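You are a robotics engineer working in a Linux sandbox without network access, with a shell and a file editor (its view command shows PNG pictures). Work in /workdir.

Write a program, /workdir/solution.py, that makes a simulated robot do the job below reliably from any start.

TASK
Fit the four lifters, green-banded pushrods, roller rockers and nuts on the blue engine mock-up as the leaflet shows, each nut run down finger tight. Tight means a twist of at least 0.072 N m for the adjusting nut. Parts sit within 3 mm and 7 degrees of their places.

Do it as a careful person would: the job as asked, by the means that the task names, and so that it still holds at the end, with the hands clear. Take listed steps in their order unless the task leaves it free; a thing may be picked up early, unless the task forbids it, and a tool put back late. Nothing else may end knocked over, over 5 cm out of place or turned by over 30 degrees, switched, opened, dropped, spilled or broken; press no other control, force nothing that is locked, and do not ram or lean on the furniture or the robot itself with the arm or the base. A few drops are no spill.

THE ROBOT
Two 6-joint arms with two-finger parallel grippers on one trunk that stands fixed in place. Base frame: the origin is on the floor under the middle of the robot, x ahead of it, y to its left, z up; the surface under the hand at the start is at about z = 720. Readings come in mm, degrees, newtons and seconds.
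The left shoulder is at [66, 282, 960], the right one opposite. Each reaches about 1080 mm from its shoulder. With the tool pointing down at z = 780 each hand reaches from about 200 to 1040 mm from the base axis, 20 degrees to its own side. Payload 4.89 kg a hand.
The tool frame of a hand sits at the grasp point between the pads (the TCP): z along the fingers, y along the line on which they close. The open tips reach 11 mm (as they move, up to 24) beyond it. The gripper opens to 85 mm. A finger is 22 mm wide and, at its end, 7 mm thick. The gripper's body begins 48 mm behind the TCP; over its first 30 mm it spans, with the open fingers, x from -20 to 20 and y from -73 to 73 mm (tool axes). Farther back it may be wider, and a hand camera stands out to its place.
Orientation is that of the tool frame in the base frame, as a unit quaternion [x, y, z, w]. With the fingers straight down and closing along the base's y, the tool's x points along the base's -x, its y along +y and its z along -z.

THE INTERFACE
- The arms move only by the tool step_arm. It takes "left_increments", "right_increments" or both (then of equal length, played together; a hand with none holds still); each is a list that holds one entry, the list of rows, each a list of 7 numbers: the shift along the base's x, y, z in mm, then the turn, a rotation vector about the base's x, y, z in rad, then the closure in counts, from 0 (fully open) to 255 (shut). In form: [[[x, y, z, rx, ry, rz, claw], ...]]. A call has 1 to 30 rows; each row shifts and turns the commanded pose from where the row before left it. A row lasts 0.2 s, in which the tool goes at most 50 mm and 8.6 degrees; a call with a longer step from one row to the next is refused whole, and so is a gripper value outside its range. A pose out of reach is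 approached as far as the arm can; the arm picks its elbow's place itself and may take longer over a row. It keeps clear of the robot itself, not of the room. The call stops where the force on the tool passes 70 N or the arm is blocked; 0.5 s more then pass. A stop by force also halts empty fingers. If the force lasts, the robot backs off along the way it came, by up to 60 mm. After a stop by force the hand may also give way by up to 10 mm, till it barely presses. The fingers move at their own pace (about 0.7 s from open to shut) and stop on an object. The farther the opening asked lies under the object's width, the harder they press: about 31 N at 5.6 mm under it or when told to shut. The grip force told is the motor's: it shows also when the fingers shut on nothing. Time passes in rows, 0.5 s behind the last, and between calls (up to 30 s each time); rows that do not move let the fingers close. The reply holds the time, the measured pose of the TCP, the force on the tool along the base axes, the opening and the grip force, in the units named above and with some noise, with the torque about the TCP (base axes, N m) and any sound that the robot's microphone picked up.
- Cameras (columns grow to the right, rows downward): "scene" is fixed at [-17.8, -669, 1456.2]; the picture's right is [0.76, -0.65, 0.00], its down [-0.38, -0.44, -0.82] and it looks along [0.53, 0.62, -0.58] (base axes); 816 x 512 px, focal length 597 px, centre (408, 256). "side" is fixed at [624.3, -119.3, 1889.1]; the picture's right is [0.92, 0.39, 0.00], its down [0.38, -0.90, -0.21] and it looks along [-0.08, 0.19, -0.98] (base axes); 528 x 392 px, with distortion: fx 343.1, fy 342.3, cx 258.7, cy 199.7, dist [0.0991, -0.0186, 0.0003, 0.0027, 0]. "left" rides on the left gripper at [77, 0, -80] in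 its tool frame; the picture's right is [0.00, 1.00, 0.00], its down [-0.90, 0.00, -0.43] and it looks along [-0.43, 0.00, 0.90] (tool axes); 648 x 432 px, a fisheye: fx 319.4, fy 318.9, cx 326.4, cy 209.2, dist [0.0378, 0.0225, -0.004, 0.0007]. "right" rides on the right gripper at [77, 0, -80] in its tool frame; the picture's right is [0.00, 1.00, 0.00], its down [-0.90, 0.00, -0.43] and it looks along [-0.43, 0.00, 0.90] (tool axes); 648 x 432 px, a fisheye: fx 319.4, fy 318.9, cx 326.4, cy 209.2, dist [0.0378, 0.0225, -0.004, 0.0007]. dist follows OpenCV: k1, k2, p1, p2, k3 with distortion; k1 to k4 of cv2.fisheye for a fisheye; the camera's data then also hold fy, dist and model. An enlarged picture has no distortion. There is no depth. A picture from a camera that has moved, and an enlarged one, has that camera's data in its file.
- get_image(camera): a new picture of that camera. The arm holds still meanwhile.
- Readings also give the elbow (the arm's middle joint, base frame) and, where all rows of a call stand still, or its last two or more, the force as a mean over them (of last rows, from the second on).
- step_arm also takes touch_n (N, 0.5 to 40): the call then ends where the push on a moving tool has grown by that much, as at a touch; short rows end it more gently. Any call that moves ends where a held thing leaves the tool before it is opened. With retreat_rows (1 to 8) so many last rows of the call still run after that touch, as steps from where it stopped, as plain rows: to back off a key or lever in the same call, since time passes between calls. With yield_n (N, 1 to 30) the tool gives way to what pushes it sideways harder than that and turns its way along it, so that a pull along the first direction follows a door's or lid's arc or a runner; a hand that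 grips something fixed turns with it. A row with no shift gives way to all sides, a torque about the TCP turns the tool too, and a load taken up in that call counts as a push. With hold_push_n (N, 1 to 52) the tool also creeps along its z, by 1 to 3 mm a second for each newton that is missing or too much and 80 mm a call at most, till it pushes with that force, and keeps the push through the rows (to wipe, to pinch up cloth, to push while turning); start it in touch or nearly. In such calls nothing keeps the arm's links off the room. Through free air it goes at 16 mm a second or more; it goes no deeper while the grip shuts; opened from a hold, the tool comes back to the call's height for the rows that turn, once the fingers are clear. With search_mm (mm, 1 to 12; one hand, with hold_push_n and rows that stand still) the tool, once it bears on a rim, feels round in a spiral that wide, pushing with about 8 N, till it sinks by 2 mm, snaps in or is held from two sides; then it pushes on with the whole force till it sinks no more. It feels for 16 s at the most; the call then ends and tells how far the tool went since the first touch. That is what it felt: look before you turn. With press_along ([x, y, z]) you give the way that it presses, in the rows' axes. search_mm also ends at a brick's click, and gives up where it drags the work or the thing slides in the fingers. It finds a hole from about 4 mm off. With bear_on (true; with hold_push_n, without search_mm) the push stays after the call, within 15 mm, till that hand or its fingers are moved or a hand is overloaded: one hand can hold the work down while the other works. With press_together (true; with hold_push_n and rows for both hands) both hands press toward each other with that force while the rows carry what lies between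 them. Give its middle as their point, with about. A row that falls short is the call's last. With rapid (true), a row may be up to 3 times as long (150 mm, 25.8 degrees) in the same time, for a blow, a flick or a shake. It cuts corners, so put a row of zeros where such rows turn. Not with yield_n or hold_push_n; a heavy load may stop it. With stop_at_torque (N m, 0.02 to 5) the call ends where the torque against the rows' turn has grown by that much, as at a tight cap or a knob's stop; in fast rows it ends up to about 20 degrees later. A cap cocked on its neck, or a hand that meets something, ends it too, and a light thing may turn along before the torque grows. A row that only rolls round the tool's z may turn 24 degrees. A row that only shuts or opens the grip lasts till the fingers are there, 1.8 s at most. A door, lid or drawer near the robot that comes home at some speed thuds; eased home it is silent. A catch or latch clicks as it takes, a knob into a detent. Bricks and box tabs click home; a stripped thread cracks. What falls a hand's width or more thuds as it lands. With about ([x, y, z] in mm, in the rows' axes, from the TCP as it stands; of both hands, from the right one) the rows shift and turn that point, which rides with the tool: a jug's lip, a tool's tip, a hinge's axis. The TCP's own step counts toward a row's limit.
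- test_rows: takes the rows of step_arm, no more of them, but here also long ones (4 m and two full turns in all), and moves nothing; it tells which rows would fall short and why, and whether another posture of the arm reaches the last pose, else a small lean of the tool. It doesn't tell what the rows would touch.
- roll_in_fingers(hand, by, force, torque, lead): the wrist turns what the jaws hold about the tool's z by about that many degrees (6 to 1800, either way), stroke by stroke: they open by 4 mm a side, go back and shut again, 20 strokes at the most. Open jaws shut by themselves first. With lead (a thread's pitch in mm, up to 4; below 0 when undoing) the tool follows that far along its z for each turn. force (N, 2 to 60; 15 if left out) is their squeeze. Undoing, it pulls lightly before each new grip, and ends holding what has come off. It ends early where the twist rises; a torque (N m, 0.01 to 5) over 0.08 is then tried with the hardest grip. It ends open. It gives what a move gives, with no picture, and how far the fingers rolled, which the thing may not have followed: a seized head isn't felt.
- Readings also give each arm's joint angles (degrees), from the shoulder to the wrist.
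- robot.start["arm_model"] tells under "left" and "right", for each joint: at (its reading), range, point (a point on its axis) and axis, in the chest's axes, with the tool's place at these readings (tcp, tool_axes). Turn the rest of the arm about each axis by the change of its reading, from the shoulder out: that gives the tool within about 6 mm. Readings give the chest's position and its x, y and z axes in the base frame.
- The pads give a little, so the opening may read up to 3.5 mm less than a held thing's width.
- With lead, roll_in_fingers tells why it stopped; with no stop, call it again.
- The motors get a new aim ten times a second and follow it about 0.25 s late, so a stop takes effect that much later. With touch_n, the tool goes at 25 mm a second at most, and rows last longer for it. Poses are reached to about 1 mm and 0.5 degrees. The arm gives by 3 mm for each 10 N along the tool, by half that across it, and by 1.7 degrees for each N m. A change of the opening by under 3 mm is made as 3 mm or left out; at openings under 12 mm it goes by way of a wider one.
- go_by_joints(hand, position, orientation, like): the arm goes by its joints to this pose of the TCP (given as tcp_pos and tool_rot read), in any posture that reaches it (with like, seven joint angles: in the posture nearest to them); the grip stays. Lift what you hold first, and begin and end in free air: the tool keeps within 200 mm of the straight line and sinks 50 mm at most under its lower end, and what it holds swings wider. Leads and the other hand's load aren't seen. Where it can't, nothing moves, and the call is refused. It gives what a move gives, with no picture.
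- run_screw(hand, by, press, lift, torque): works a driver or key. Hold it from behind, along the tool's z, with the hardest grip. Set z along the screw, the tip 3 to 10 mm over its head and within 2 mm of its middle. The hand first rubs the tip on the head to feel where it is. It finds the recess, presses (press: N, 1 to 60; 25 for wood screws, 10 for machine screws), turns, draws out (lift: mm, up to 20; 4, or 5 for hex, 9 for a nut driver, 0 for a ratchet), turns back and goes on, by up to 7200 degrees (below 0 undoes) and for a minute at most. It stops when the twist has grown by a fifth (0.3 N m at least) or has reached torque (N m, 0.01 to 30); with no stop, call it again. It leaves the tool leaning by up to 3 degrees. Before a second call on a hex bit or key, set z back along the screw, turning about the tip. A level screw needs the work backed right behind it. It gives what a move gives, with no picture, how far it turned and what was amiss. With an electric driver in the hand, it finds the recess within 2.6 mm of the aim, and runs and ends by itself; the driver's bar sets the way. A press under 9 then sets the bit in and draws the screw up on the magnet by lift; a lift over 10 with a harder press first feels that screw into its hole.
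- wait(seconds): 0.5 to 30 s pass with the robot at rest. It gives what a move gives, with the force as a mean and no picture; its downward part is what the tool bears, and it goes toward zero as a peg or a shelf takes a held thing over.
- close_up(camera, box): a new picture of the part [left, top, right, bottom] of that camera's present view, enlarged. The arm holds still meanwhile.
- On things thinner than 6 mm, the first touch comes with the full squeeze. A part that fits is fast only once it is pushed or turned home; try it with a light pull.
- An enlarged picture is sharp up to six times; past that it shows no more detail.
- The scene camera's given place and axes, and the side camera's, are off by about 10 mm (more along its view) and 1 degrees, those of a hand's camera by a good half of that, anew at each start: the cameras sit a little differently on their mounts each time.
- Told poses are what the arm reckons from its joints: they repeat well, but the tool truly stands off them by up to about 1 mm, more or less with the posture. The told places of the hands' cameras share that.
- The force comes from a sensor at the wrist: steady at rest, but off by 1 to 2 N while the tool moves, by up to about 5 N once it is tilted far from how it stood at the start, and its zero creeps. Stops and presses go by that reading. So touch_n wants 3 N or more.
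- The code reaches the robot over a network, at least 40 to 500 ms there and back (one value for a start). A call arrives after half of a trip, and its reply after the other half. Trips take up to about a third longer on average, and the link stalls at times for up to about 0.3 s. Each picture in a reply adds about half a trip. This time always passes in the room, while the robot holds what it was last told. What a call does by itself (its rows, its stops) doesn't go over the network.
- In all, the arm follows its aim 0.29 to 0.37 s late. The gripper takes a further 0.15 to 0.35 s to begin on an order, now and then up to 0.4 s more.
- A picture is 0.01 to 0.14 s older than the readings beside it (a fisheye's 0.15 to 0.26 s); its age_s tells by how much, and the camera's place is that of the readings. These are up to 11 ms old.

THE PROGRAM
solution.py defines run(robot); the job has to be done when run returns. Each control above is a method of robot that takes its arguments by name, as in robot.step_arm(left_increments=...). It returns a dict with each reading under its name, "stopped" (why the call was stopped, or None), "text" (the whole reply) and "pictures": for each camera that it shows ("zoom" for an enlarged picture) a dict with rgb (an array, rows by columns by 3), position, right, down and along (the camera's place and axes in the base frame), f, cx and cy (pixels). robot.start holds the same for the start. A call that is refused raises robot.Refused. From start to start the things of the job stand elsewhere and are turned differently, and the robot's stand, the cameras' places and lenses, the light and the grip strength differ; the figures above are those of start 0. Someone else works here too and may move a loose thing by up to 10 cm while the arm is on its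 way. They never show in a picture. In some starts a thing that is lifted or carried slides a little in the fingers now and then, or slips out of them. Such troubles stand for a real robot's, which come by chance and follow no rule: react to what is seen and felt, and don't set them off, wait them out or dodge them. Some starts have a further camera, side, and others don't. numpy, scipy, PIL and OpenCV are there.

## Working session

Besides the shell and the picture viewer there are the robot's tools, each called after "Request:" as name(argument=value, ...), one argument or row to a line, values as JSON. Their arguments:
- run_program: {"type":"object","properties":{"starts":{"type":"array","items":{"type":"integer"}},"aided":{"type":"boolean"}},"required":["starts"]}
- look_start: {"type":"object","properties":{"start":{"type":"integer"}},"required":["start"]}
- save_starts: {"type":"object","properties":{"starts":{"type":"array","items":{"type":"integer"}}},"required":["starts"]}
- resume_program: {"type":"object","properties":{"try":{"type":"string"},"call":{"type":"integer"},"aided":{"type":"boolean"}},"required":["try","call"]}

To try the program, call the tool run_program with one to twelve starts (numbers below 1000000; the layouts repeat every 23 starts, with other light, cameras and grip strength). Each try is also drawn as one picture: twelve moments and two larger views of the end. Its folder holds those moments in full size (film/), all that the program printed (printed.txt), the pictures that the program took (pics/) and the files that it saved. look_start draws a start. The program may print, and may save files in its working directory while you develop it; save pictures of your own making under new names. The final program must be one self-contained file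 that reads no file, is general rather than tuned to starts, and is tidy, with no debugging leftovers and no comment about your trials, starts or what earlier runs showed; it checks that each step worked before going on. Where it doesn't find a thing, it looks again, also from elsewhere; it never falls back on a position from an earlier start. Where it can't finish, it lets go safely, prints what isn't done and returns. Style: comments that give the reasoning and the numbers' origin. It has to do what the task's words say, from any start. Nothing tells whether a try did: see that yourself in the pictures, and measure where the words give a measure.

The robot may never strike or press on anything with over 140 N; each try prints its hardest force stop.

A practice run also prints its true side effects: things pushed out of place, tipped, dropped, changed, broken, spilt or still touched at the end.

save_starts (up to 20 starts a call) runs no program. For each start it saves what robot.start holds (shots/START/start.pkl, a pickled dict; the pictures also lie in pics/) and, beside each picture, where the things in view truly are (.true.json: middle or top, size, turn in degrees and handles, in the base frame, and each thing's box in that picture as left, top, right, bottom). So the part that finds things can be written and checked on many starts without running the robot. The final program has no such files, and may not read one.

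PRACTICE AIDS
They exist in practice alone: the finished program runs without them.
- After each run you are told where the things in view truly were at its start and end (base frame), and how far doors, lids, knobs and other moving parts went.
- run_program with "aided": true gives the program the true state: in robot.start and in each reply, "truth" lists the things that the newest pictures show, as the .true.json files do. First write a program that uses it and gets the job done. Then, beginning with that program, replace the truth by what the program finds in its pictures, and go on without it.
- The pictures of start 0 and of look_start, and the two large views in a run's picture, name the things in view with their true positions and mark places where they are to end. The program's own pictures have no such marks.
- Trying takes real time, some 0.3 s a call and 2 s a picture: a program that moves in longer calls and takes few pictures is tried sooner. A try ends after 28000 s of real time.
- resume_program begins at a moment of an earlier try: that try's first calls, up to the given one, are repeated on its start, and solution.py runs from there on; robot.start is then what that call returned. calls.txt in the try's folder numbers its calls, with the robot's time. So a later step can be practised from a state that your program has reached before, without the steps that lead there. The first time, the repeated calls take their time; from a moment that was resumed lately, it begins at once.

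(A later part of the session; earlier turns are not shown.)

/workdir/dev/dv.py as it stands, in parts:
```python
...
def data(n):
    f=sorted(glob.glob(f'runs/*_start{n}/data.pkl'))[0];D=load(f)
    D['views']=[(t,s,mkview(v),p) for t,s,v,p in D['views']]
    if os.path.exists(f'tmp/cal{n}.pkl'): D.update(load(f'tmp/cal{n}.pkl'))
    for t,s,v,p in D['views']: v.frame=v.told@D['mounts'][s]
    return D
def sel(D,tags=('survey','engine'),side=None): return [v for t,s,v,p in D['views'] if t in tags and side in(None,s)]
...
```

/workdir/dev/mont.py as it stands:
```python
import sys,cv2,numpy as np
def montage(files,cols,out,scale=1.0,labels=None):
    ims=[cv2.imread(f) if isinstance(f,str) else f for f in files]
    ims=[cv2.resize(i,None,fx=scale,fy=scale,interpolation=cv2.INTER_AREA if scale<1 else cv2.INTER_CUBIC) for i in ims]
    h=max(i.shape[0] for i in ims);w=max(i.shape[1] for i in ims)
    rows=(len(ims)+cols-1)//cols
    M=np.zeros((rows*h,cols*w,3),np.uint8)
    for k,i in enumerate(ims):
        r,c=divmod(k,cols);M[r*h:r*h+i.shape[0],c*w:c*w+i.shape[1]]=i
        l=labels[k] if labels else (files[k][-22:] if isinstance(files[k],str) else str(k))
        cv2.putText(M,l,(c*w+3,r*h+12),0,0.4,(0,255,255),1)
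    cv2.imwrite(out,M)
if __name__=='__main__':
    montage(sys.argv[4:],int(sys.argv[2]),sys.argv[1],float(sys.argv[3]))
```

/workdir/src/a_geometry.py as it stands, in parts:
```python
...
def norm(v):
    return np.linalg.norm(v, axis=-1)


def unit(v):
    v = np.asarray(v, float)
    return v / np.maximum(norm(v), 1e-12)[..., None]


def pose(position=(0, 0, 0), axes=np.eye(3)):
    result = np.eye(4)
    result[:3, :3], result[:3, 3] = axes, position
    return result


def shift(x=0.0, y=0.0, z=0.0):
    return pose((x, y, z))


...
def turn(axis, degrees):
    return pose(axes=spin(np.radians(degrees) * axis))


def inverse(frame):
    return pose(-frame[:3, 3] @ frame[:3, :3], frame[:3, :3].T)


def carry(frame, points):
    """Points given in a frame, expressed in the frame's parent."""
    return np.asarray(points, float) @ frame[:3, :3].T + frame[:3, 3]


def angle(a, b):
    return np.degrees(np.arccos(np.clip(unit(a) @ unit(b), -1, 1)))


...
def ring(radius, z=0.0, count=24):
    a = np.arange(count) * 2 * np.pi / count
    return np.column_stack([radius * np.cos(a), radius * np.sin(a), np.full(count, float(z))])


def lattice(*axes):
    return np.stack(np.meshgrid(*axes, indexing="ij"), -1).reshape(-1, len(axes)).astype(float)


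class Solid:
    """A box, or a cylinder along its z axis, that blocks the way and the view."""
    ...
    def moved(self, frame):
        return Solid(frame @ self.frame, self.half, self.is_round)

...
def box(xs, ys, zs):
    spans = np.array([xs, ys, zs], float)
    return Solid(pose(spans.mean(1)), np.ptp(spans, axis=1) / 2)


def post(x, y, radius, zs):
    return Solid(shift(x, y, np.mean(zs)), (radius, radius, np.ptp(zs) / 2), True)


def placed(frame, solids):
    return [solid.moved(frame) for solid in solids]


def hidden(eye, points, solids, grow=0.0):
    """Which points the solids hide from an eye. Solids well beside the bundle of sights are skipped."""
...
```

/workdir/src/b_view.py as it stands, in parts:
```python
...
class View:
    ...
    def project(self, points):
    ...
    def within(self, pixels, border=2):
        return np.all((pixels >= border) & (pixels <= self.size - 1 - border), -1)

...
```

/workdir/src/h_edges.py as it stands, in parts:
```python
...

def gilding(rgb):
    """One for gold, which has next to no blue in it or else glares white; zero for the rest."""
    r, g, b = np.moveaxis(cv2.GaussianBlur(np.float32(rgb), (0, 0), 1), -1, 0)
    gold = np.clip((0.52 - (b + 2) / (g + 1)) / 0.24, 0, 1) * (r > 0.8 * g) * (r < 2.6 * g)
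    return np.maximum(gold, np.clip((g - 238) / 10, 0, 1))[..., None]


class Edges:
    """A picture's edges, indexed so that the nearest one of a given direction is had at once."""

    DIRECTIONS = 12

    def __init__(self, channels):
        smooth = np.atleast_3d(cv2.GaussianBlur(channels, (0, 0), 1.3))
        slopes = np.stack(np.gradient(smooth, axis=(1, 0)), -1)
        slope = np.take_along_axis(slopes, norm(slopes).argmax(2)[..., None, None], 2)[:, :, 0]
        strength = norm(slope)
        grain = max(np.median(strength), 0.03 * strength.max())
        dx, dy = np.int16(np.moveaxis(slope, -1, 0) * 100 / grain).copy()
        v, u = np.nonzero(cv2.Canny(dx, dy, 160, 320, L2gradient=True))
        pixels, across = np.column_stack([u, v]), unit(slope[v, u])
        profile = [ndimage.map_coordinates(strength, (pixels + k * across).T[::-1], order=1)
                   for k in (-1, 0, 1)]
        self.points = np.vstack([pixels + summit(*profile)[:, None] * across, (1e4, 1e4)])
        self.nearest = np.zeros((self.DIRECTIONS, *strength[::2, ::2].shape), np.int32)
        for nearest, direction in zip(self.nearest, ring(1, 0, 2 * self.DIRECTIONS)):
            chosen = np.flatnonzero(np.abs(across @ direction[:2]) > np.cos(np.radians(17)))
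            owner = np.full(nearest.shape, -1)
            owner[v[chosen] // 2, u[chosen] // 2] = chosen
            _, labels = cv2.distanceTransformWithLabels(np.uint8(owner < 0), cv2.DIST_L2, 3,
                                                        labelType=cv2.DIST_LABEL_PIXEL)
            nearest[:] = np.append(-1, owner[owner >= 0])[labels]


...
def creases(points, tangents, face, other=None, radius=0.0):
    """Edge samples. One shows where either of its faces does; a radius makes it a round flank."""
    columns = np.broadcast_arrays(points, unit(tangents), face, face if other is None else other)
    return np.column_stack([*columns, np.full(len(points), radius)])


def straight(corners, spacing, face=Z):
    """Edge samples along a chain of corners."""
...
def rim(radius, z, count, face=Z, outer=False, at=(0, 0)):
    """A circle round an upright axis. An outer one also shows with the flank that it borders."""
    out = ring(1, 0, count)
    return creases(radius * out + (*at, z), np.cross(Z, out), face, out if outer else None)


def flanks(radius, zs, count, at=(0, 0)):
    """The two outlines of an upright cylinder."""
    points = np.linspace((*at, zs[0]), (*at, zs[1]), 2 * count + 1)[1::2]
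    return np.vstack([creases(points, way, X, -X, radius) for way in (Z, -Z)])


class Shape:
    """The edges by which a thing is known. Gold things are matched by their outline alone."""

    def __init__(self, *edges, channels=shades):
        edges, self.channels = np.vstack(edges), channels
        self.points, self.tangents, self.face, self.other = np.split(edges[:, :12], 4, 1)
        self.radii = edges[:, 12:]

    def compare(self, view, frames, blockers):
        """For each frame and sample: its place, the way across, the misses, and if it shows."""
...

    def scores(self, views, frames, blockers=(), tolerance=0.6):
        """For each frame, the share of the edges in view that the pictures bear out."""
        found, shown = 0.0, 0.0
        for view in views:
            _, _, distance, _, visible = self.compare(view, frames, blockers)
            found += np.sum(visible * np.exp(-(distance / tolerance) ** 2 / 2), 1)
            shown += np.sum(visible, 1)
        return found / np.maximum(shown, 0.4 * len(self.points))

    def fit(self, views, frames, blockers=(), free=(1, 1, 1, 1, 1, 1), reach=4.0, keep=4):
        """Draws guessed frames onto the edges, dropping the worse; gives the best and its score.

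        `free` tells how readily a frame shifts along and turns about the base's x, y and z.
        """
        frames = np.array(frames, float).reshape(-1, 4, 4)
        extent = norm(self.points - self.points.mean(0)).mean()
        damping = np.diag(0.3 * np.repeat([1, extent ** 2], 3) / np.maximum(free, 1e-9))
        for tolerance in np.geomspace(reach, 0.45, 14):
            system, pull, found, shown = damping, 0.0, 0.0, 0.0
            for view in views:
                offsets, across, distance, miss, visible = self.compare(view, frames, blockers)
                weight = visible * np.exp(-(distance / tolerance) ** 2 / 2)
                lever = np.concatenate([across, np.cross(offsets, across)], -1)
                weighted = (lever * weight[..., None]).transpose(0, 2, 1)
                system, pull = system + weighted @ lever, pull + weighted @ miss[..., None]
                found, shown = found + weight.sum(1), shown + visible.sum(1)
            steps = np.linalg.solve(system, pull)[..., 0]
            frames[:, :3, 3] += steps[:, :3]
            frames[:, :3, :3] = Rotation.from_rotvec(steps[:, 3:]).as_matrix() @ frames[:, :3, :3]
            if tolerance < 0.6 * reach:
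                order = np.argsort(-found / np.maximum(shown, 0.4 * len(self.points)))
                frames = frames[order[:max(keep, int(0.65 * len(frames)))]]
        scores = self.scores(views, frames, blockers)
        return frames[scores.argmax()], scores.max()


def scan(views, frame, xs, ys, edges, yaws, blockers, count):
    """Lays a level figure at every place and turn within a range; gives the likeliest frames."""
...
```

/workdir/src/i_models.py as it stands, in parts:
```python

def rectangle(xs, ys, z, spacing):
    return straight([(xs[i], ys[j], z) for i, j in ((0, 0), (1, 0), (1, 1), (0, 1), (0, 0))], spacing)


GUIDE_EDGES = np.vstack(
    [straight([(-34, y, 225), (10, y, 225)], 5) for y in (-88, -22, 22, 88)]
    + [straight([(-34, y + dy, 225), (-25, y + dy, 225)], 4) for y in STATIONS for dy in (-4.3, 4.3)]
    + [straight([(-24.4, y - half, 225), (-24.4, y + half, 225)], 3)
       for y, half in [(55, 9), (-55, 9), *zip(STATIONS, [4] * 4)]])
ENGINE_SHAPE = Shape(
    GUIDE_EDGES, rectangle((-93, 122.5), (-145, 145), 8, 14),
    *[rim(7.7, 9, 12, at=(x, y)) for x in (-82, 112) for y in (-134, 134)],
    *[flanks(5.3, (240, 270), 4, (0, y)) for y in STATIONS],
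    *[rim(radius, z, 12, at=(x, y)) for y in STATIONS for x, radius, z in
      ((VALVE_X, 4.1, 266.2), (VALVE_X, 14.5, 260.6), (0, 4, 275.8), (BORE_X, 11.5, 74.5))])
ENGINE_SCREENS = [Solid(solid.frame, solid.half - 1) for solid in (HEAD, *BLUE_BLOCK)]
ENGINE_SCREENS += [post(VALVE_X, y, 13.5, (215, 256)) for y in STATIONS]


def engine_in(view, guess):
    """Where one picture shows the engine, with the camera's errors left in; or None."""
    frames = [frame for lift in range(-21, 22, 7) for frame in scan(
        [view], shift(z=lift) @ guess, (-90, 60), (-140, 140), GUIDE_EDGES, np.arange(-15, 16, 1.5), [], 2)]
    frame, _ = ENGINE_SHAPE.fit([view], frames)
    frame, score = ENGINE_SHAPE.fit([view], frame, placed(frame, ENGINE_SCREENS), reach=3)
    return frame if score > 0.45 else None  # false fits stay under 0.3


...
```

View /workdir/tmp/a.png

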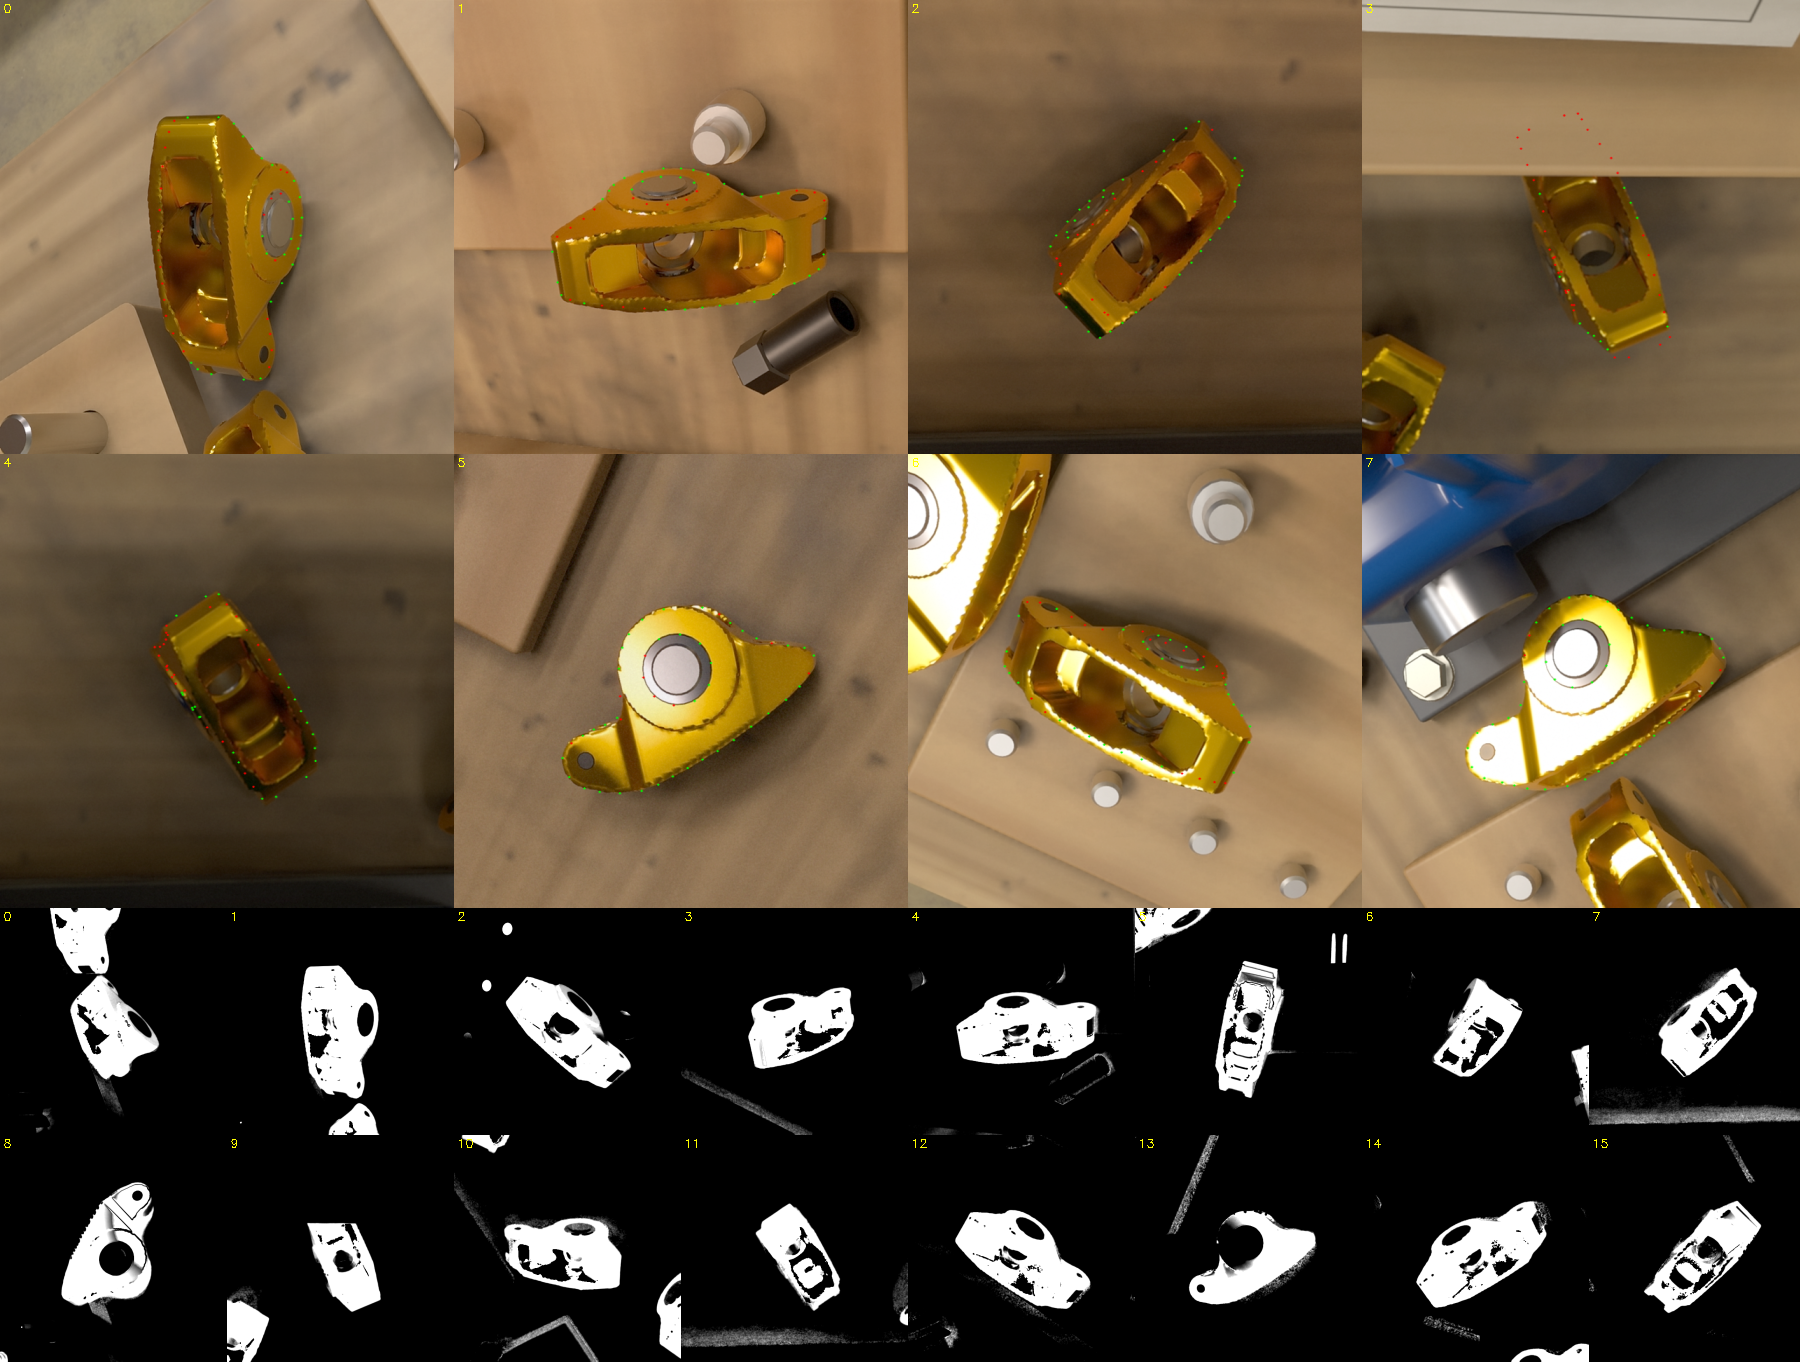

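```bash
cd /workdir && cat > src/d_scene.py <<'E'


# ---------------------------------------------------------------------------------- the bench

# The engine's frame lies on the bench under the middle of the row of studs; x runs from the
# lifter bores to the valves. Each station has a bore, a guide fork, a stud and a valve.
STATIONS = (76.0, 34.0, -34.0, -76.0)
BORE_X, BORE_TOP, VALVE_X, STUD_TOP = -53.0, 76.0, 31.0, 276.0
BLUE_BLOCK = [box((-80, -20), (-120, 120), (8, 66)), box((-23, 112), (-120, 120), (8, 150))]
HEAD = box((-22, 100), (-122, 122), (150, 224))
BASE_PLATE = box((-93, 122.5), (-145, 145), (0, 8))
CAMSHAFT = Solid(shift(BORE_X, 0, 31) @ turn(X, 90), (15, 15, 133), True)
ENGINE = [BASE_PLATE, HEAD, CAMSHAFT, *BLUE_BLOCK, box((88, 100), (-122, 122), (224, 229))]
ENGINE += [box((-22, 100), (y - 6, y + 6), (224, 229)) for y in (-116, 116)]
ENGINE += [post(x, y, 7.5, (8, 14)) for x in (-82, 112) for y in (-134, 134)]
ENGINE += [box((-38, 10), (y - 33, y + 33), (222, 226)) for y in (-55, 55)]
ENGINE += [solid for y in STATIONS for solid in (post(BORE_X, y, 19, (60, BORE_TOP)),
                                                 post(0, y, 9, (225, 236)),
                                                 post(0, y, 5.3, (236, STUD_TOP)),
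                                                 post(VALVE_X, y, 15, (215, 261)),
                                                 post(VALVE_X, y, 4, (261, 266)))]
BENCH = box((-172, 530), (-1500, 1500), (-60, 0))


def leaflet(x, ys, z, length):
    """A leaflet that leans back by 27 degrees, with the stand behind it."""
    return box((0, 120), ys, (0, length)).moved(shift(x, 0, z) @ turn(Y, 27))


# What is fixed to the bench like the engine: the wall, the shelf with its sides, three leaflets,
# the oil pump on the right and the ignition tester with its leads on the left.
FIXTURES = [box((500, 900), (-1500, 1500), (0, 1500)),
            box((236, 500), (-234, 234), (167, 189)), leaflet(252, (-205, 205), 187, 305),
            box((247, 500), (-224, -203), (0, 170)), box((247, 500), (203, 224), (0, 170)),
            leaflet(238, (-950, -428), 0, 370), leaflet(245, (505, 1500), 0, 370),
            box((-20, 150), (-950, -595), (0, 130)), box((-172, 250), (-1500, -595), (0, 60)),
            box((0, 140), (448, 700), (0, 80)), box((-150, 0), (425, 700), (0, 25)),
            box((-140, 200), (650, 1500), (0, 250))]
E
python - <<'E'
s=open('src/h_edges.py').read()
a=s.index('def gilding');b=s.index('class Edges')
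s=s[:a]+'''def gilding(rgb):
    """How golden each pixel is, gold having next to no blue in it; and how much it glares."""
    r, g, b = np.moveaxis(cv2.GaussianBlur(np.float32(rgb), (0, 0), 1), -1, 0)
    gold = np.clip((0.52 - (b + 2) / (g + 1)) / 0.3, 0, 1) * (r > 0.8 * g)
    return np.dstack([gold, np.clip((g - 170) / 120, 0, 1)])


'''+s[b:]
s=s.replace('''class Shape:''','''def rectangle(xs, ys, z, spacing):
    return straight([(xs[i], ys[j], z) for i, j in ((0, 0), (1, 0), (1, 1), (0, 1), (0, 0))], spacing)


def prism(profile):
    """A body whose profile runs anticlockwise in the x-z plane; y gives its half width there."""
    profile, edges = np.array(profile, float), []
    ahead = np.roll(profile, -1, 0)
    faces = unit(np.cross(Y, ahead - profile))
    for a, b, face, before in zip(profile, ahead, faces, np.roll(faces, 1, 0)):
        for side in (1, -1):
            line = straight(np.array([a, b]) * (1, side, 1), 5)
            edges.append(creases(line[:, :3], line[:, 3:6], face, side * Y))
        if (b - a) @ before < 0:
            edges.append(creases(a * [(1, 0.6, 1), (1, -0.6, 1)], Y, face, before))
    return np.vstack(edges)


def hexagon(across_flats, zs):
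    corners = ring(across_flats / np.sqrt(3), 0, 6)
    flats = (corners + np.roll(corners, -1, 0)) / 2
    return np.vstack([creases(corners + z * Z, Z, flats, np.roll(flats, 1, 0))
                      for z in np.linspace(*zs, 5)[1:-1]]
                     + [creases(flats + z * Z, np.cross(Z, flats), flats, end) for z, end in zip(zs, (None, Z))])


class Shape:''')
open('src/h_edges.py','w').write(s)
s=open('src/i_models.py').read()
a=s.index('def rectangle');b=s.index('GUIDE_EDGES')
s=s[:a]+s[b:]
c=open('src/f_coarse.py').read()
open('src/i_engine.py','w').write(c+s)
import os;os.remove('src/i_models.py');os.remove('src/f_coarse.py')
E
cat > src/j_things.py <<'E'


# ------------------------------------------------------------------------------ the loose things

class Kind:
    """A kind of loose thing: the solids it fills and the edges it shows, in its own frame."""

    name, solids, shape = "", [], None
    middle = np.zeros(3)


class Board(Kind):
    """A wooden board that stands loose beside the engine, somewhere within a span of y."""

    def __init__(self, name, ys, width, top, marks, fittings=()):
        self.name, self.ys, self.middle = name, ys, top * Z
        self.solids = [box((-130, 130), (-width / 2, width / 2), (0, top)), *fittings]
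        edges = np.vstack([rectangle((-130, 130), (-width / 2, width / 2), top, 12), *marks])
        self.shape, self.figure = Shape(edges), edges[edges[:, 2] == top]

    def guesses(self, views, engine, blockers):
        return scan(views, engine, (-240, 300), self.ys, self.figure, np.arange(-42, 43, 1.5), blockers, 6)


ROD_HOLES = lattice([35, 100], [-48, 0, 48], [0])
PEGS = ([(-95, y, 4, 19) for y in (-54, -18, 18, 54)]
        + [(x, y, radius, top) for x in (-5, 85) for y in (-35, 35) for radius, top in ((5, 32), (8, 20))])
STAND = Board("pushrod stand", (110, 470), 140, 30,
              [rim(12, 30, 12, at=at) for at in lattice([-100, -45], [-28, 28])])
PEG_BOARD = Board("peg board", (-470, -110), 150, 10,
                  [rim(radius, top, 8, at=(x, y)) for x, y, radius, top in PEGS],
                  [post(x, y, radius, (10, top)) for x, y, radius, top in PEGS])
PUMP_TRAY = Board("pump tray", (-640, -300), 150, 18,
                  [rim(8, 20, 8, at=(107, y)) for y in (-55, -18, 18, 55)],
                  [box((-108, -90), (-55, 55), (18, 50)), box((-58, -12), (-62, 62), (18, 60)),
                   box((28, 52), (-56, 52), (18, 40)), box((98, 116), (-66, 66), (18, 28))])


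class Lifter(Kind):
    """Its z axis points out of the cup."""

    name, solids = "lifter", [post(0, 0, 11, (-25, 25))]
    shape = Shape(rim(8.9, 25, 20), rim(10.8, 25, 20, Z, True), rim(10.8, -25, 16, -Z, True),
                  flanks(11, (2, 24), 6), flanks(11, (-24, -9), 4),
                  rim(10.9, -8.3, 14, 0 * Z, True), rim(10.9, 1.4, 14, 0 * Z, True))

    def guesses(self, views, engine, xs, ys, blockers):
        for floor, count in ((1, 8), (10, 4), (30, 2)):
            cup = np.vstack([rim(radius, floor + 50, 16) for radius in (8.9, 10.8)])
            for frame in scan(views, engine, xs, ys, cup, [0], blockers, count):
                yield [frame @ shift(z=floor + 50) @ turn(axis, lean) @ shift(z=-25)
                       for axis in (X, Y) for lean in (0, -15, 15)]
            yield from lying(views, engine, xs, ys, blockers, (25, 11.3), floor + 11, count)


def lying(views, engine, xs, ys, blockers, half, z, count):
    """Guesses for a round part on its side: either way round, level or propped up at one end."""
    outline = rectangle((-half[0], half[0]), (-half[1], half[1]), z, 4)
    for frame in scan(views, engine, xs, ys, outline, np.arange(0, 180, 6), blockers, count):
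        yield [frame @ shift(z=z + lift) @ turn(Y, end + slope) for end in (90, -90)
               for slope, lift in ((0, 0), (15, 3), (-15, 3), (30, 6), (-30, 6))]


class Rocker(Kind):
    """Its frame lies in the pivot, with z along the stud's hole and x toward the roller."""

    name, middle = "rocker", np.array([2.3, 0, 7.3])
    profile = [(-34, 8.5, 6.7), (-33.8, 8.5, 2.8), (-20.6, 10.4, -2.5), (-14.4, 12.3, -7), (-9.6, 12.4, -12.8),
               (-3, 12.4, -15.8), (3, 12.4, -15.8), (9.6, 12.4, -12.8), (14.4, 12.4, -7), (15.9, 12.4, 0),
               (16.5, 11.6, 7.3), (21, 9.4, 11), (31, 9.4, 12), (36, 9.4, 14), (38.3, 9.4, 19.6),
               (35.4, 9.4, 25.6), (27, 9.4, 29), (20.3, 9.6, 30.1), (14.3, 12, 29.6), (-8.7, 12.2, 21.7),
               (-28, 9.8, 12.4)]
    solids = [Solid(turn(X, 90), (15.7, 15.7, 13), True),
              Solid(shift(31, 0, 19.3) @ turn(X, 90), (7.2, 7.2, 9.3), True),
              box((10, 30), (-10, 10), (11, 29)), box((-34, -12), (-9, 9), (1, 9)),
              box((-26, 24), (-12, 12), (8, 23)).moved(turn(Y, -21))]
    shape = Shape(prism(profile), *[creases(9 * ring(1, 0, 10)[:, [0, 2, 1]] + 12.8 * side * Y,
                                            np.cross(Y, ring(1, 0, 10)[:, [0, 2, 1]]), side * Y, 0 * Y)
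                                    for side in (1, -1)], channels=gilding)
    RESTING = turn(Y, 45)  # on its boss and its roller

    def guesses(self, views, engine, xs, ys, blockers):
        """Every way to lie, wherever all pictures show gold a little above the bench."""
        xs, ys, zs = np.arange(*xs, 4), np.arange(*ys, 4), (14, 22, 30, 48)
        grid = carry(engine, lattice(xs, ys, zs))
        gold, looks = np.zeros(len(grid)), np.full(len(grid), 0.3)
        for view in views:
            pixels = view.project(grid)
            seen = np.flatnonzero(view.within(pixels))
            seen = seen[~hidden(view.eye, grid[seen], [*blockers, *view.fingers])]
            gold[seen] += gilding(view.rgb)[(*np.rint(pixels[seen]).astype(int).T[::-1], 0)]
            looks[seen] += 1
        gold = ndimage.gaussian_filter((gold / looks).reshape(len(xs), len(ys), -1) ** 2, (3.3, 3.3, 0))
        peaks = (gold == ndimage.maximum_filter(gold, (7, 7, 9))) & (gold > 0.08)
        ways = [turn(Z, yaw) @ way @ shift(*-self.middle) for yaw in range(0, 360, 20) for way in
                (self.RESTING, turn(Y, 20), turn(Y, -25), turn(X, 80), turn(X, -80), turn(Y, 200))]
        for place in grid[peaks.ravel()]:
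            yield [pose(place + nudge) @ way for nudge in ring(4, 0, 3) for way in ways]


class Nut(Kind):
    """Its z axis points out of the hexagon's end."""

    name, solids = "nut", [post(0, 0, 7.6, (-21, 7)), post(0, 0, 8.5, (7, 21))]
    shape = Shape(flanks(7.65, (-20, 6), 8), rim(7.4, -21, 14, -Z, True), rim(5.9, -21, 8, -Z),
                  rim(5, 20.8, 10, Z, True), hexagon(15.8, (7, 19)), rim(8, 6.9, 10, 0 * Z, True))

    def guesses(self, views, engine, xs, ys, blockers):
        for floor, count in ((0, 8), (9, 6), (18, 2), (30, 2)):
            yield from lying(views, engine, xs, ys, blockers, (20.5, 8.3), floor + 8, count)
            top = np.vstack([rim(radius, floor + 41, 12) for radius in (5, 8.3)])
            for frame in scan(views, engine, xs, ys, top, [0], blockers, 2):
                yield [frame @ shift(z=floor + 21) @ turn(Z, yaw) for yaw in (0, 20, 40)]


LIFTER, ROCKER, NUT = Lifter(), Rocker(), Nut()
E
cat > tmp/t9.py <<'E'
exec(open('dev/dv.py').read())
cv2.setNumThreads(1)
for n in map(int,sys.argv[1:]):
    D=data(n);E=D['T'];V=sel(D,('survey',));B=placed(E,ENGINE_SCREENS[:3]+FIXTURES[1:5]);print('start',n)
    for K in(LIFTER,NUT,ROCKER):
        t0=time.time();R=[]
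        for g in K.guesses(V,E,(-200,270),(-460,430),B):
            c=g[0][:3,3];W=[v for v in V if v.within(v.project(c)) and not hidden(v.eye,c[None],B+v.fingers)[0]]
            if not W: continue
            F,sc=K.shape.fit(W,g,B);R.append((K.shape.scores(W,F[None],B,1.)[0],carry(F,K.middle),len(W),F))
        R.sort(key=lambda r:-r[0]);keep=[]
        for r in R:
            if all(norm(r[1]-k[1])>15 for k in keep): keep.append(r)
        o=[]
        for sc,c,k,F in keep[:7]:
            t=min(D['truth'],key=lambda t:norm(c-t['centre']));d=norm(c-t['centre'])
            o.append(f"{sc:.2f}/{k}:"+(f"{d:.1f},{angle(F[:3,2],Z)-t['tilt']:.0f}" if d<15 and K.name in t['name'] else 'X'+(t['name'][-3:] if d<30 else str(carry(inverse(E),c).round().astype(int)))))
        print(' ',K.name,*o,round(time.time()-t0,1),'s')
E
export OMP_NUM_THREADS=1 OPENBLAS_NUM_THREADS=1; python tmp/t9.py 1 2 3 4 5 6 7 8 > tmp/o1 & python tmp/t9.py 9 10 12 13 15 17 18 20 > tmp/o2; wait; cat tmp/o1 tmp/o2
```

```text
start 1
  lifter 0.86/3:1.9,1 0.75/3:2.0,1 0.74/5:0.7,1 0.73/5:1.4,1 0.63/4:Xker 0.61/3:Xker 0.60/4:Xker 9.5 s
  nut 0.85/3:3.0,-3 0.84/2:5.9,3 0.73/5:1.9,1 0.71/5:2.0,1 0.69/2:Xker 0.62/4:Xker 0.62/3:Xker 11.8 s
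  rocker 0.77/3:2.7,-1 0.76/3:2.6,1 0.68/3:1.3,3 0.58/4:8.3,-13 3.4 s
start 2
  lifter 0.84/3:1.7,0 0.69/5:2.0,-1 0.66/3:1.5,1 0.63/2:Xker 0.61/6:Xker 0.61/2:Xker 0.59/6:Xker 10.0 s
  nut 0.88/3:1.4,1 0.87/4:1.0,1 0.82/5:1.1,-0 0.80/7:1.3,1 0.71/2:Xker 0.66/5:Xker 0.66/2:Xker 12.2 s
  rocker 0.85/3:0.9,2 0.79/2:2.8,2 0.78/6:1.8,1 0.77/3:1.3,1 4.2 s
start 3
  lifter 0.81/4:0.7,1 0.77/3:0.6,1 0.71/4:0.5,1 0.65/2:Xker 0.62/2:Xker 0.62/4:1.1,1 0.51/5:Xker 10.1 s
  nut 0.83/5:0.7,0 0.82/3:1.4,-1 0.76/7:1.2,-0 0.75/8:0.7,-0 0.65/2:Xker 0.65/2:Xker 0.62/3:Xker 11.8 s
  rocker 0.76/3:1.3,1 0.75/5:1.2,0 0.70/3:1.7,1 0.61/3:9.8,-6 4.5 s
start 4
  lifter 0.79/6:5.2,2 0.77/3:8.3,1 0.76/3:7.7,1 0.69/3:6.2,1 0.60/5:Xker 0.59/6:Xker 0.58/6:Xker 10.9 s
  nut 0.80/4:2.5,-0 0.80/3:3.2,2 0.78/6:2.2,3 0.78/3:2.8,2 0.64/6:Xker 0.63/2:X[120  -6  11] 0.63/2:X[120   7  20] 11.7 s
  rocker 0.83/3:1.9,0 0.79/6:2.4,0 0.72/5:3.3,3 0.49/5:10.9,18 5.3 s
start 5
  lifter 0.82/3:1.9,0 0.73/3:0.9,1 0.73/8:1.3,0 0.73/5:1.7,1 0.59/3:Xker 0.57/3:Xker 0.55/4:Xker 11.0 s
  nut 0.85/3:1.5,2 0.81/3:1.1,2 0.79/4:1.0,2 0.71/4:1.0,1 0.60/3:Xker 0.59/2:Xter 0.59/4:Xker 11.7 s
  rocker 0.83/3:1.0,-0 0.75/6:0.8,0 0.58/4:4.7,8 0.48/3:10.6,-7 4.1 s
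start 6
  lifter 0.80/3:0.9,0 0.79/5:0.8,0 0.78/3:0.9,1 0.73/7:0.7,0 0.59/6:Xker 0.58/3:Xker 0.57/6:Xker 10.8 s
  nut 0.87/6:2.1,1 0.84/3:2.6,1 0.82/3:2.1,-0 0.81/5:1.6,1 0.61/3:Xker 0.58/6:Xker 0.58/3:Xker 11.5 s
  rocker 0.80/6:2.2,-1 0.79/4:1.3,0 0.77/3:2.3,1 0.77/5:1.1,3 4.5 s
start 7
  lifter 0.89/6:1.7,0 0.85/2:1.6,2 0.73/3:1.6,1 0.70/7:1.2,0 0.65/2:Xker 0.60/2:Xker 0.59/3:Xker 9.9 s
  nut 0.89/6:0.7,2 0.85/6:1.0,0 0.78/4:1.6,-0 0.74/5:1.7,1 0.66/2:Xter 0.65/2:Xker 0.60/3:Xker 12.2 s
  rocker 0.84/3:1.4,-2 0.78/8:0.9,1 0.68/3:1.6,0 0.57/3:5.7,17 5.5 s
start 8
  lifter 0.80/3:2.7,0 0.74/3:3.6,0 0.71/3:1.7,2 0.60/2:Xker 0.55/3:4.3,6 0.54/3:Xker 0.52/3:Xker 11.0 s
  nut 0.86/3:1.1,0 0.78/3:0.8,-1 0.73/3:1.9,-0 0.69/2:Xker 0.65/3:2.2,3 0.61/3:Xker 0.59/6:X[ -17 -302   19] 11.1 s
  rocker 0.87/3:1.0,-0 0.86/3:1.2,-1 0.78/4:1.4,-1 0.69/6:0.8,6 4.1 s
start 9
  lifter 0.80/3:1.3,0 0.75/3:1.3,0 0.70/6:1.7,-1 0.63/2:Xker 0.60/3:Xker 0.60/3:Xker 0.58/2:Xker 11.4 s
  nut 0.85/2:2.2,2 0.81/6:2.2,2 0.81/4:3.4,1 0.73/5:1.3,-0 0.64/7:Xker 0.63/3:Xker 0.63/2:Xter 12.2 s
  rocker 0.80/7:1.8,1 0.80/2:1.9,2 0.68/3:1.9,0 0.57/3:9.7,13 5.8 s
start 10
  lifter 0.72/3:2.1,2 0.62/5:1.4,2 0.60/3:2.5,2 0.59/3:Xker 0.55/6:Xker 0.53/3:Xker 0.52/6:Xker 10.8 s
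  nut 0.82/4:0.5,1 0.81/3:0.3,1 0.79/4:1.2,0 0.59/3:Xker 0.58/4:Xter 0.58/3:Xker 0.55/6:Xker 11.9 s
  rocker 0.79/5:1.2,-0 0.59/3:5.5,-14 0.50/4:3.4,16 0.50/6:9.2,40 0.41/6:12.8,50 6.2 s
start 12
  lifter 0.82/3:1.2,1 0.82/2:0.6,0 0.71/4:1.2,1 0.65/5:1.7,1 0.60/3:Xker 0.59/3:Xker 0.57/3:Xker 10.1 s
  nut 0.83/4:1.2,1 0.79/3:1.4,-4 0.76/4:1.0,0 0.63/2:Xter 0.62/3:Xker 0.59/3:Xker 0.59/3:Xker 11.4 s
  rocker 0.81/3:0.8,1 0.79/3:1.5,0 0.72/3:1.8,-0 0.64/3:7.8,-12 3.6 s
start 13
  lifter 0.71/3:1.9,0 0.71/3:1.8,3 0.66/5:1.8,2 0.59/5:2.1,-0 0.57/3:Xker 0.56/6:Xker 0.55/5:Xker 11.2 s
  nut 0.90/5:1.6,1 0.84/4:1.1,2 0.83/3:1.1,0 0.80/6:1.7,1 0.57/5:Xter 0.55/6:Xnut 0.55/5:Xker 12.6 s
  rocker 0.87/3:1.4,-0 0.77/5:1.3,0 0.69/5:0.9,1 0.45/7:6.4,15 5.9 s
start 15
  lifter 0.86/3:0.6,0 0.85/6:0.7,0 0.84/6:0.3,0 0.73/3:0.5,0 0.59/4:Xker 0.51/4:Xker 0.49/6:Xker 10.4 s
  nut 0.83/3:1.5,0 0.82/3:0.7,1 0.82/6:1.1,2 0.77/8:1.0,-0 0.54/2:X[121  41  19] 0.53/2:X[121  22  15] 0.50/2:X[120  -2   8] 14.0 s
  rocker 0.88/5:0.9,0 0.85/3:1.1,1 0.81/5:0.9,-1 0.62/3:7.9,2 5.5 s
start 17
  lifter 0.80/3:0.4,0 0.78/3:1.6,1 0.74/3:0.5,0 0.70/5:1.7,1 0.65/2:Xker 0.60/4:Xker 0.58/4:Xker 11.1 s
  nut 0.87/3:2.1,2 0.84/6:1.1,1 0.79/3:1.5,-1 0.77/5:0.7,1 0.66/2:Xker 0.60/2:Xker 0.59/3:Xker 11.9 s
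  rocker 0.74/2:5.7,2 0.67/4:0.9,2 0.61/4:4.7,10 0.43/4:7.6,-9 5.9 s
start 18
  lifter 0.80/3:0.9,0 0.79/3:1.1,0 0.67/3:1.4,2 0.65/5:Xker 0.63/5:Xker 0.56/6:Xker 0.56/4:Xker 10.5 s
  nut 0.80/6:1.9,0 0.77/6:2.4,-3 0.76/5:2.2,2 0.75/3:3.4,-3 0.62/2:X[121  25  13] 0.61/2:X[121 -46  13] 0.60/2:X[123  34  25] 13.3 s
  rocker 0.78/3:2.1,-1 0.69/7:1.0,1 0.68/4:4.7,-1 0.57/6:7.6,-17 5.3 s
start 20
  lifter 0.89/2:1.0,1 0.87/6:1.1,0 0.79/5:1.3,1 0.71/5:0.9,1 0.65/4:Xker 0.60/4:Xker 0.59/5:Xker 10.8 s
  nut 0.83/3:2.0,-1 0.82/3:1.0,2 0.78/3:0.8,2 0.76/3:1.0,1 0.61/5:Xker 0.61/4:Xker 0.58/3:Xter 11.6 s
  rocker 0.88/5:1.0,0 0.75/5:1.4,-0 0.72/5:1.2,-3 0.60/6:8.8,1 0.52/3:Xker 5.9 s
```

```bash
cd /workdir && python - <<'E'
s=open('src/a_geometry.py').read()
s=s.replace("    return np.linalg.norm(v, axis=-1)","    return np.sqrt(np.einsum(\"...i,...i\", v, v))")
open('src/a_geometry.py','w').write(s)
s=open('src/h_edges.py').read()
s=s.replace("""        looks[seen] += 1
    pad""","""        looks[seen] += 1
    support -= 0.7 * support.mean(0)  # clutter has edges of all directions, and proves little
    pad""")
a=s.index('    def scores(');b=s.index('    def fit(')
s=s[:a]+'''    def shares(self, views, frames, blockers, tolerance):
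        """For each frame, the share of the edges in view that the pictures bear out."""
        found, shown = 0.0, 0.0
        for view in views:
            _, _, distance, _, visible = self.compare(view, frames, blockers)
            found += np.sum(visible * np.exp(-(distance / tolerance) ** 2 / 2), 1)
            shown += np.sum(visible, 1)
        return found / np.maximum(shown, 0.3 * len(self.points))

    def score(self, views, frame, blockers=(), tolerance=0.7):
        """How well a frame fits, from 0 (no better than frames beside it) to 1."""
        beside = [shift(*way) @ frame @ turn(frame[2, :3], 35 * (-1) ** k) for k, way in enumerate(ring(5, 0, 8))]
        share, *chance = self.shares(views, np.array([frame, *beside]), blockers, tolerance)
        return (share - np.mean(chance)) / (1 - np.mean(chance))

'''+s[b:]
s=s.replace("""        scores = self.scores(views, frames, blockers)
        return frames[scores.argmax()], scores.max()""","""        best = frames[self.shares(views, frames, blockers, 0.7).argmax()]
        return best, self.score(views, best, blockers)""").replace("0.4 * len","0.3 * len")
open('src/h_edges.py','w').write(s)
s=open('src/j_things.py').read()
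s=s.replace("[pose(place + nudge) @ way for nudge in ring(4, 0, 3) for way in ways]","[pose(place) @ way for way in ways]")
open('src/j_things.py','w').write(s)
s=open('tmp/t9.py').read()
s=s.replace("(LIFTER,NUT,ROCKER)","(ROCKER,NUT,LIFTER)").replace("F,sc=K.shape.fit(W,g,B);R.append((K.shape.scores(W,F[None],B,1.)[0],","""F,sc=K.shape.fit(W,g,B,reach=9 if K is ROCKER else 4)
            if K is ROCKER: F,sc=K.shape.fit(W,[F]+[shift(*(carry(F,K.middle)-carry(f,K.middle)))@f for f in g],B,reach=5)
            R.append((K.shape.score(W,F,B,1.),""").replace("        o=[]\n","        o=[];B=B+[s for r in keep if r[0]>.45 for s in placed(r[3],K.solids)]\n").replace("keep[:7]","keep[:6]")
open('tmp/t9.py','w').write(s)
E
export OMP_NUM_THREADS=1 OPENBLAS_NUM_THREADS=1; python tmp/t9.py 1 2 3 4 5 6 7 8 > tmp/o1 & python tmp/t9.py 9 10 12 13 15 17 18 20 > tmp/o2; wait; cat tmp/o1 tmp/o2
```

```text
start 1
  rocker 0.84/4:2.5,-1 0.73/3:2.8,-0 0.72/3:2.6,1 0.64/3:1.2,3 2.8 s
  nut 0.83/2:5.9,3 0.83/3:3.0,-3 0.70/5:1.9,1 0.66/5:2.0,1 0.49/2:X[-116   12   46] 0.46/2:X[-87  -2  28] 14.9 s
  lifter 0.81/3:1.9,1 0.67/3:2.0,1 0.65/5:0.7,1 0.64/5:1.4,1 0.36/6:X[ 27 134  10] 0.35/5:X[  99 -134   10] 12.4 s
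start 2
  rocker 0.83/3:0.9,2 0.78/2:2.8,2 0.75/6:1.8,1 0.74/3:1.3,1 2.6 s
  nut 0.86/3:1.4,1 0.86/4:1.0,1 0.78/5:1.1,-0 0.77/7:1.3,1 0.45/2:X[-88 -12  28] 0.42/5:Xter 14.4 s
  lifter 0.78/3:1.7,0 0.66/5:2.0,-1 0.55/3:Xker 0.54/3:1.5,1 0.47/3:3.7,6 0.40/5:X[ 97 134   9] 11.9 s
start 3
  rocker 0.74/3:1.2,1 0.71/5:1.2,0 0.66/3:1.7,1 0.54/3:9.5,-7 2.8 s
  nut 0.80/5:0.7,0 0.80/3:1.4,-1 0.73/7:1.2,-0 0.72/8:0.7,-0 0.47/2:X[123  42  25] 0.46/2:X[122  28  18] 14.7 s
  lifter 0.74/4:0.7,1 0.70/3:0.6,1 0.63/4:0.5,1 0.50/4:1.1,1 0.39/5:X[  97 -133    9] 0.34/5:X[ 98 134  11] 12.4 s
start 4
  rocker 0.82/3:1.9,0 0.76/6:2.4,1 0.68/5:3.3,3 0.59/5:1.8,-0 2.8 s
  nut 0.77/4:2.5,-0 0.77/3:3.2,2 0.76/6:2.2,3 0.75/3:2.8,2 0.48/2:X[120  -6  11] 0.48/2:X[120   7  20] 13.8 s
  lifter 0.72/6:5.2,2 0.69/3:7.7,1 0.68/3:8.3,1 0.57/3:6.2,1 0.39/5:X[  97 -133   11] 0.34/5:X[ 97 134   7] 12.5 s
start 5
  rocker 0.80/3:1.0,-0 0.75/3:0.3,1 0.72/6:0.8,0 0.67/4:1.3,1 2.9 s
  nut 0.83/3:1.4,2 0.79/3:1.1,2 0.77/4:1.0,2 0.68/4:1.0,-0 0.46/2:X[-88  17  20] 0.45/2:X[-89  60  28] 15.6 s
  lifter 0.76/3:1.9,0 0.64/5:1.7,1 0.64/3:0.9,1 0.63/8:1.3,0 0.51/1:X[ -59 -455   30] 0.37/5:X[  97 -134   12] 12.7 s
start 6
  rocker 0.76/5:2.3,-1 0.76/4:1.2,1 0.75/5:1.3,2 0.74/3:2.2,1 2.8 s
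  nut 0.85/6:2.1,1 0.82/3:2.6,1 0.81/3:2.1,-0 0.79/5:1.6,1 0.42/2:X[-88  49  26] 0.42/2:X[-89  23  46] 15.0 s
  lifter 0.74/3:0.9,0 0.72/5:0.8,0 0.70/3:0.9,1 0.64/7:0.7,1 0.37/5:X[ 91 136  17] 0.37/5:X[  97 -135   12] 11.9 s
start 7
  rocker 0.82/3:1.4,-1 0.75/8:0.9,0 0.63/3:1.5,0 0.49/3:7.5,-4 3.3 s
  nut 0.89/6:0.7,2 0.84/6:1.0,0 0.80/1:X[ 140 -441   51] 0.76/4:1.6,-0 0.72/5:1.6,1 0.60/2:Xker 15.0 s
  lifter 0.86/6:1.7,0 0.63/3:1.6,1 0.58/7:1.2,0 0.32/6:X[-12 135  13] 0.32/6:X[ -11 -134   12] 0.31/4:X[ 111 -319   12] 13.4 s
start 8
  rocker 0.85/3:0.9,-0 0.84/3:1.3,-1 0.76/4:1.5,-1 0.65/6:0.5,5 2.6 s
  nut 0.84/3:1.1,0 0.76/3:0.8,-1 0.70/3:1.9,-0 0.62/3:3.2,-4 0.46/6:X[ -17 -302   19] 0.42/2:X[121   9  19] 14.2 s
  lifter 0.73/3:2.7,0 0.66/3:3.6,0 0.61/3:1.7,2 0.55/2:Xker 0.39/3:4.3,6 0.39/5:X[  91 -335   11] 10.7 s
start 9
  rocker 0.77/2:1.9,2 0.77/7:1.9,1 0.76/3:3.0,1 0.67/4:2.2,-0 3.8 s
  nut 0.84/2:2.2,2 0.80/6:2.2,2 0.79/4:3.4,1 0.61/4:Xker 0.59/2:Xter 0.59/2:Xter 15.2 s
  lifter 0.71/3:1.3,0 0.65/3:1.3,0 0.58/6:1.6,-1 0.57/2:X[203   5  47] 0.42/7:Xker 0.34/5:X[ -5 133  11] 12.4 s
start 10
  rocker 0.77/5:1.2,-0 0.71/4:1.9,1 0.69/6:2.1,-0 0.69/3:1.2,1 3.9 s
  nut 0.81/4:0.5,1 0.79/3:0.3,1 0.77/4:1.2,0 0.60/3:3.3,-2 0.48/2:X[122  19  26] 0.46/6:X[ -13 -281   20] 16.4 s
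  lifter 0.62/4:1.9,2 0.51/5:2.4,2 0.47/3:2.5,2 0.41/3:Xker 0.36/5:X[ 91 133  14] 0.35/5:X[  97 -134   12] 12.6 s
start 12
  rocker 0.78/3:0.8,1 0.77/3:1.5,0 0.68/3:2.5,3 0.68/3:1.8,-0 2.2 s
  nut 0.80/4:1.2,1 0.74/1:X[ -55 -451   47] 0.74/3:1.4,-4 0.71/4:1.0,0 0.44/2:Xnut 0.42/4:Xter 13.4 s
  lifter 0.75/3:1.2,1 0.74/2:0.6,0 0.62/4:1.2,1 0.53/5:1.7,1 0.51/2:Xker 0.44/3:Xker 10.6 s
start 13
  rocker 0.85/3:1.4,-0 0.74/5:1.3,-0 0.74/7:1.7,2 0.61/5:0.4,2 3.3 s
  nut 0.89/5:1.6,1 0.82/4:1.1,2 0.81/3:1.1,0 0.78/6:1.7,1 0.43/4:X[ -52 -137    5] 0.41/6:Xnut 15.1 s
  lifter 0.61/3:1.8,3 0.59/3:1.8,0 0.55/5:2.1,-0 0.54/5:1.8,2 0.38/6:Xker 0.38/4:X[  93 -132   12] 12.5 s
start 15
  rocker 0.85/5:0.9,0 0.84/3:1.1,1 0.78/4:0.8,-1 0.72/3:2.0,-2 3.5 s
  nut 0.81/3:1.5,0 0.80/3:0.7,1 0.78/6:1.1,2 0.47/2:X[121  41  19] 0.45/2:X[119  -3   0] 0.45/1:X[ 202 -443   21] 14.9 s
  lifter 0.81/3:0.6,0 0.80/6:0.7,0 0.78/6:0.3,0 0.63/3:0.5,0 0.35/5:X[  97 -134   11] 0.32/5:X[ 73 145  49] 12.3 s
start 17
  rocker 0.78/4:1.7,-1 0.74/4:1.4,0 0.72/2:4.4,2 0.64/4:1.7,1 3.1 s
  nut 0.86/3:2.1,2 0.83/6:1.1,1 0.82/1:X[ -31 -439   20] 0.81/1:X[ -29 -438   36] 0.75/5:0.7,1 0.47/2:X[120  28   9] 14.8 s
  lifter 0.74/3:0.4,0 0.71/3:1.6,1 0.65/3:0.5,0 0.61/5:1.7,1 0.57/2:Xker 0.38/5:X[  97 -134    9] 12.2 s
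start 18
  rocker 0.77/5:2.2,-0 0.76/3:2.3,-2 0.65/7:1.0,1 0.62/4:4.6,-0 3.2 s
  nut 0.78/6:1.9,0 0.75/6:3.8,-5 0.74/5:2.2,2 0.71/3:3.4,-3 0.53/2:X[125  28  44] 0.51/2:X[123  34  25] 15.4 s
  lifter 0.73/3:0.9,0 0.71/3:1.1,0 0.55/3:1.4,2 0.50/5:Xker 0.41/4:Xker 0.36/5:X[  94 -131    7] 14.3 s
start 20
  rocker 0.86/5:1.0,0 0.82/5:1.2,0 0.72/5:1.4,-0 0.66/5:1.2,-2 3.9 s
  nut 0.82/3:2.0,-1 0.79/3:1.0,2 0.76/3:0.8,2 0.47/2:X[-87 -17  18] 0.46/2:X[-89 -27  31] 0.45/2:Xter 14.5 s
  lifter 0.82/6:1.1,0 0.73/5:1.3,1 0.62/5:0.9,1 0.49/4:Xker 0.37/5:X[  97 -134   10] 0.34/5:X[ 95 131   6] 12.1 s
```

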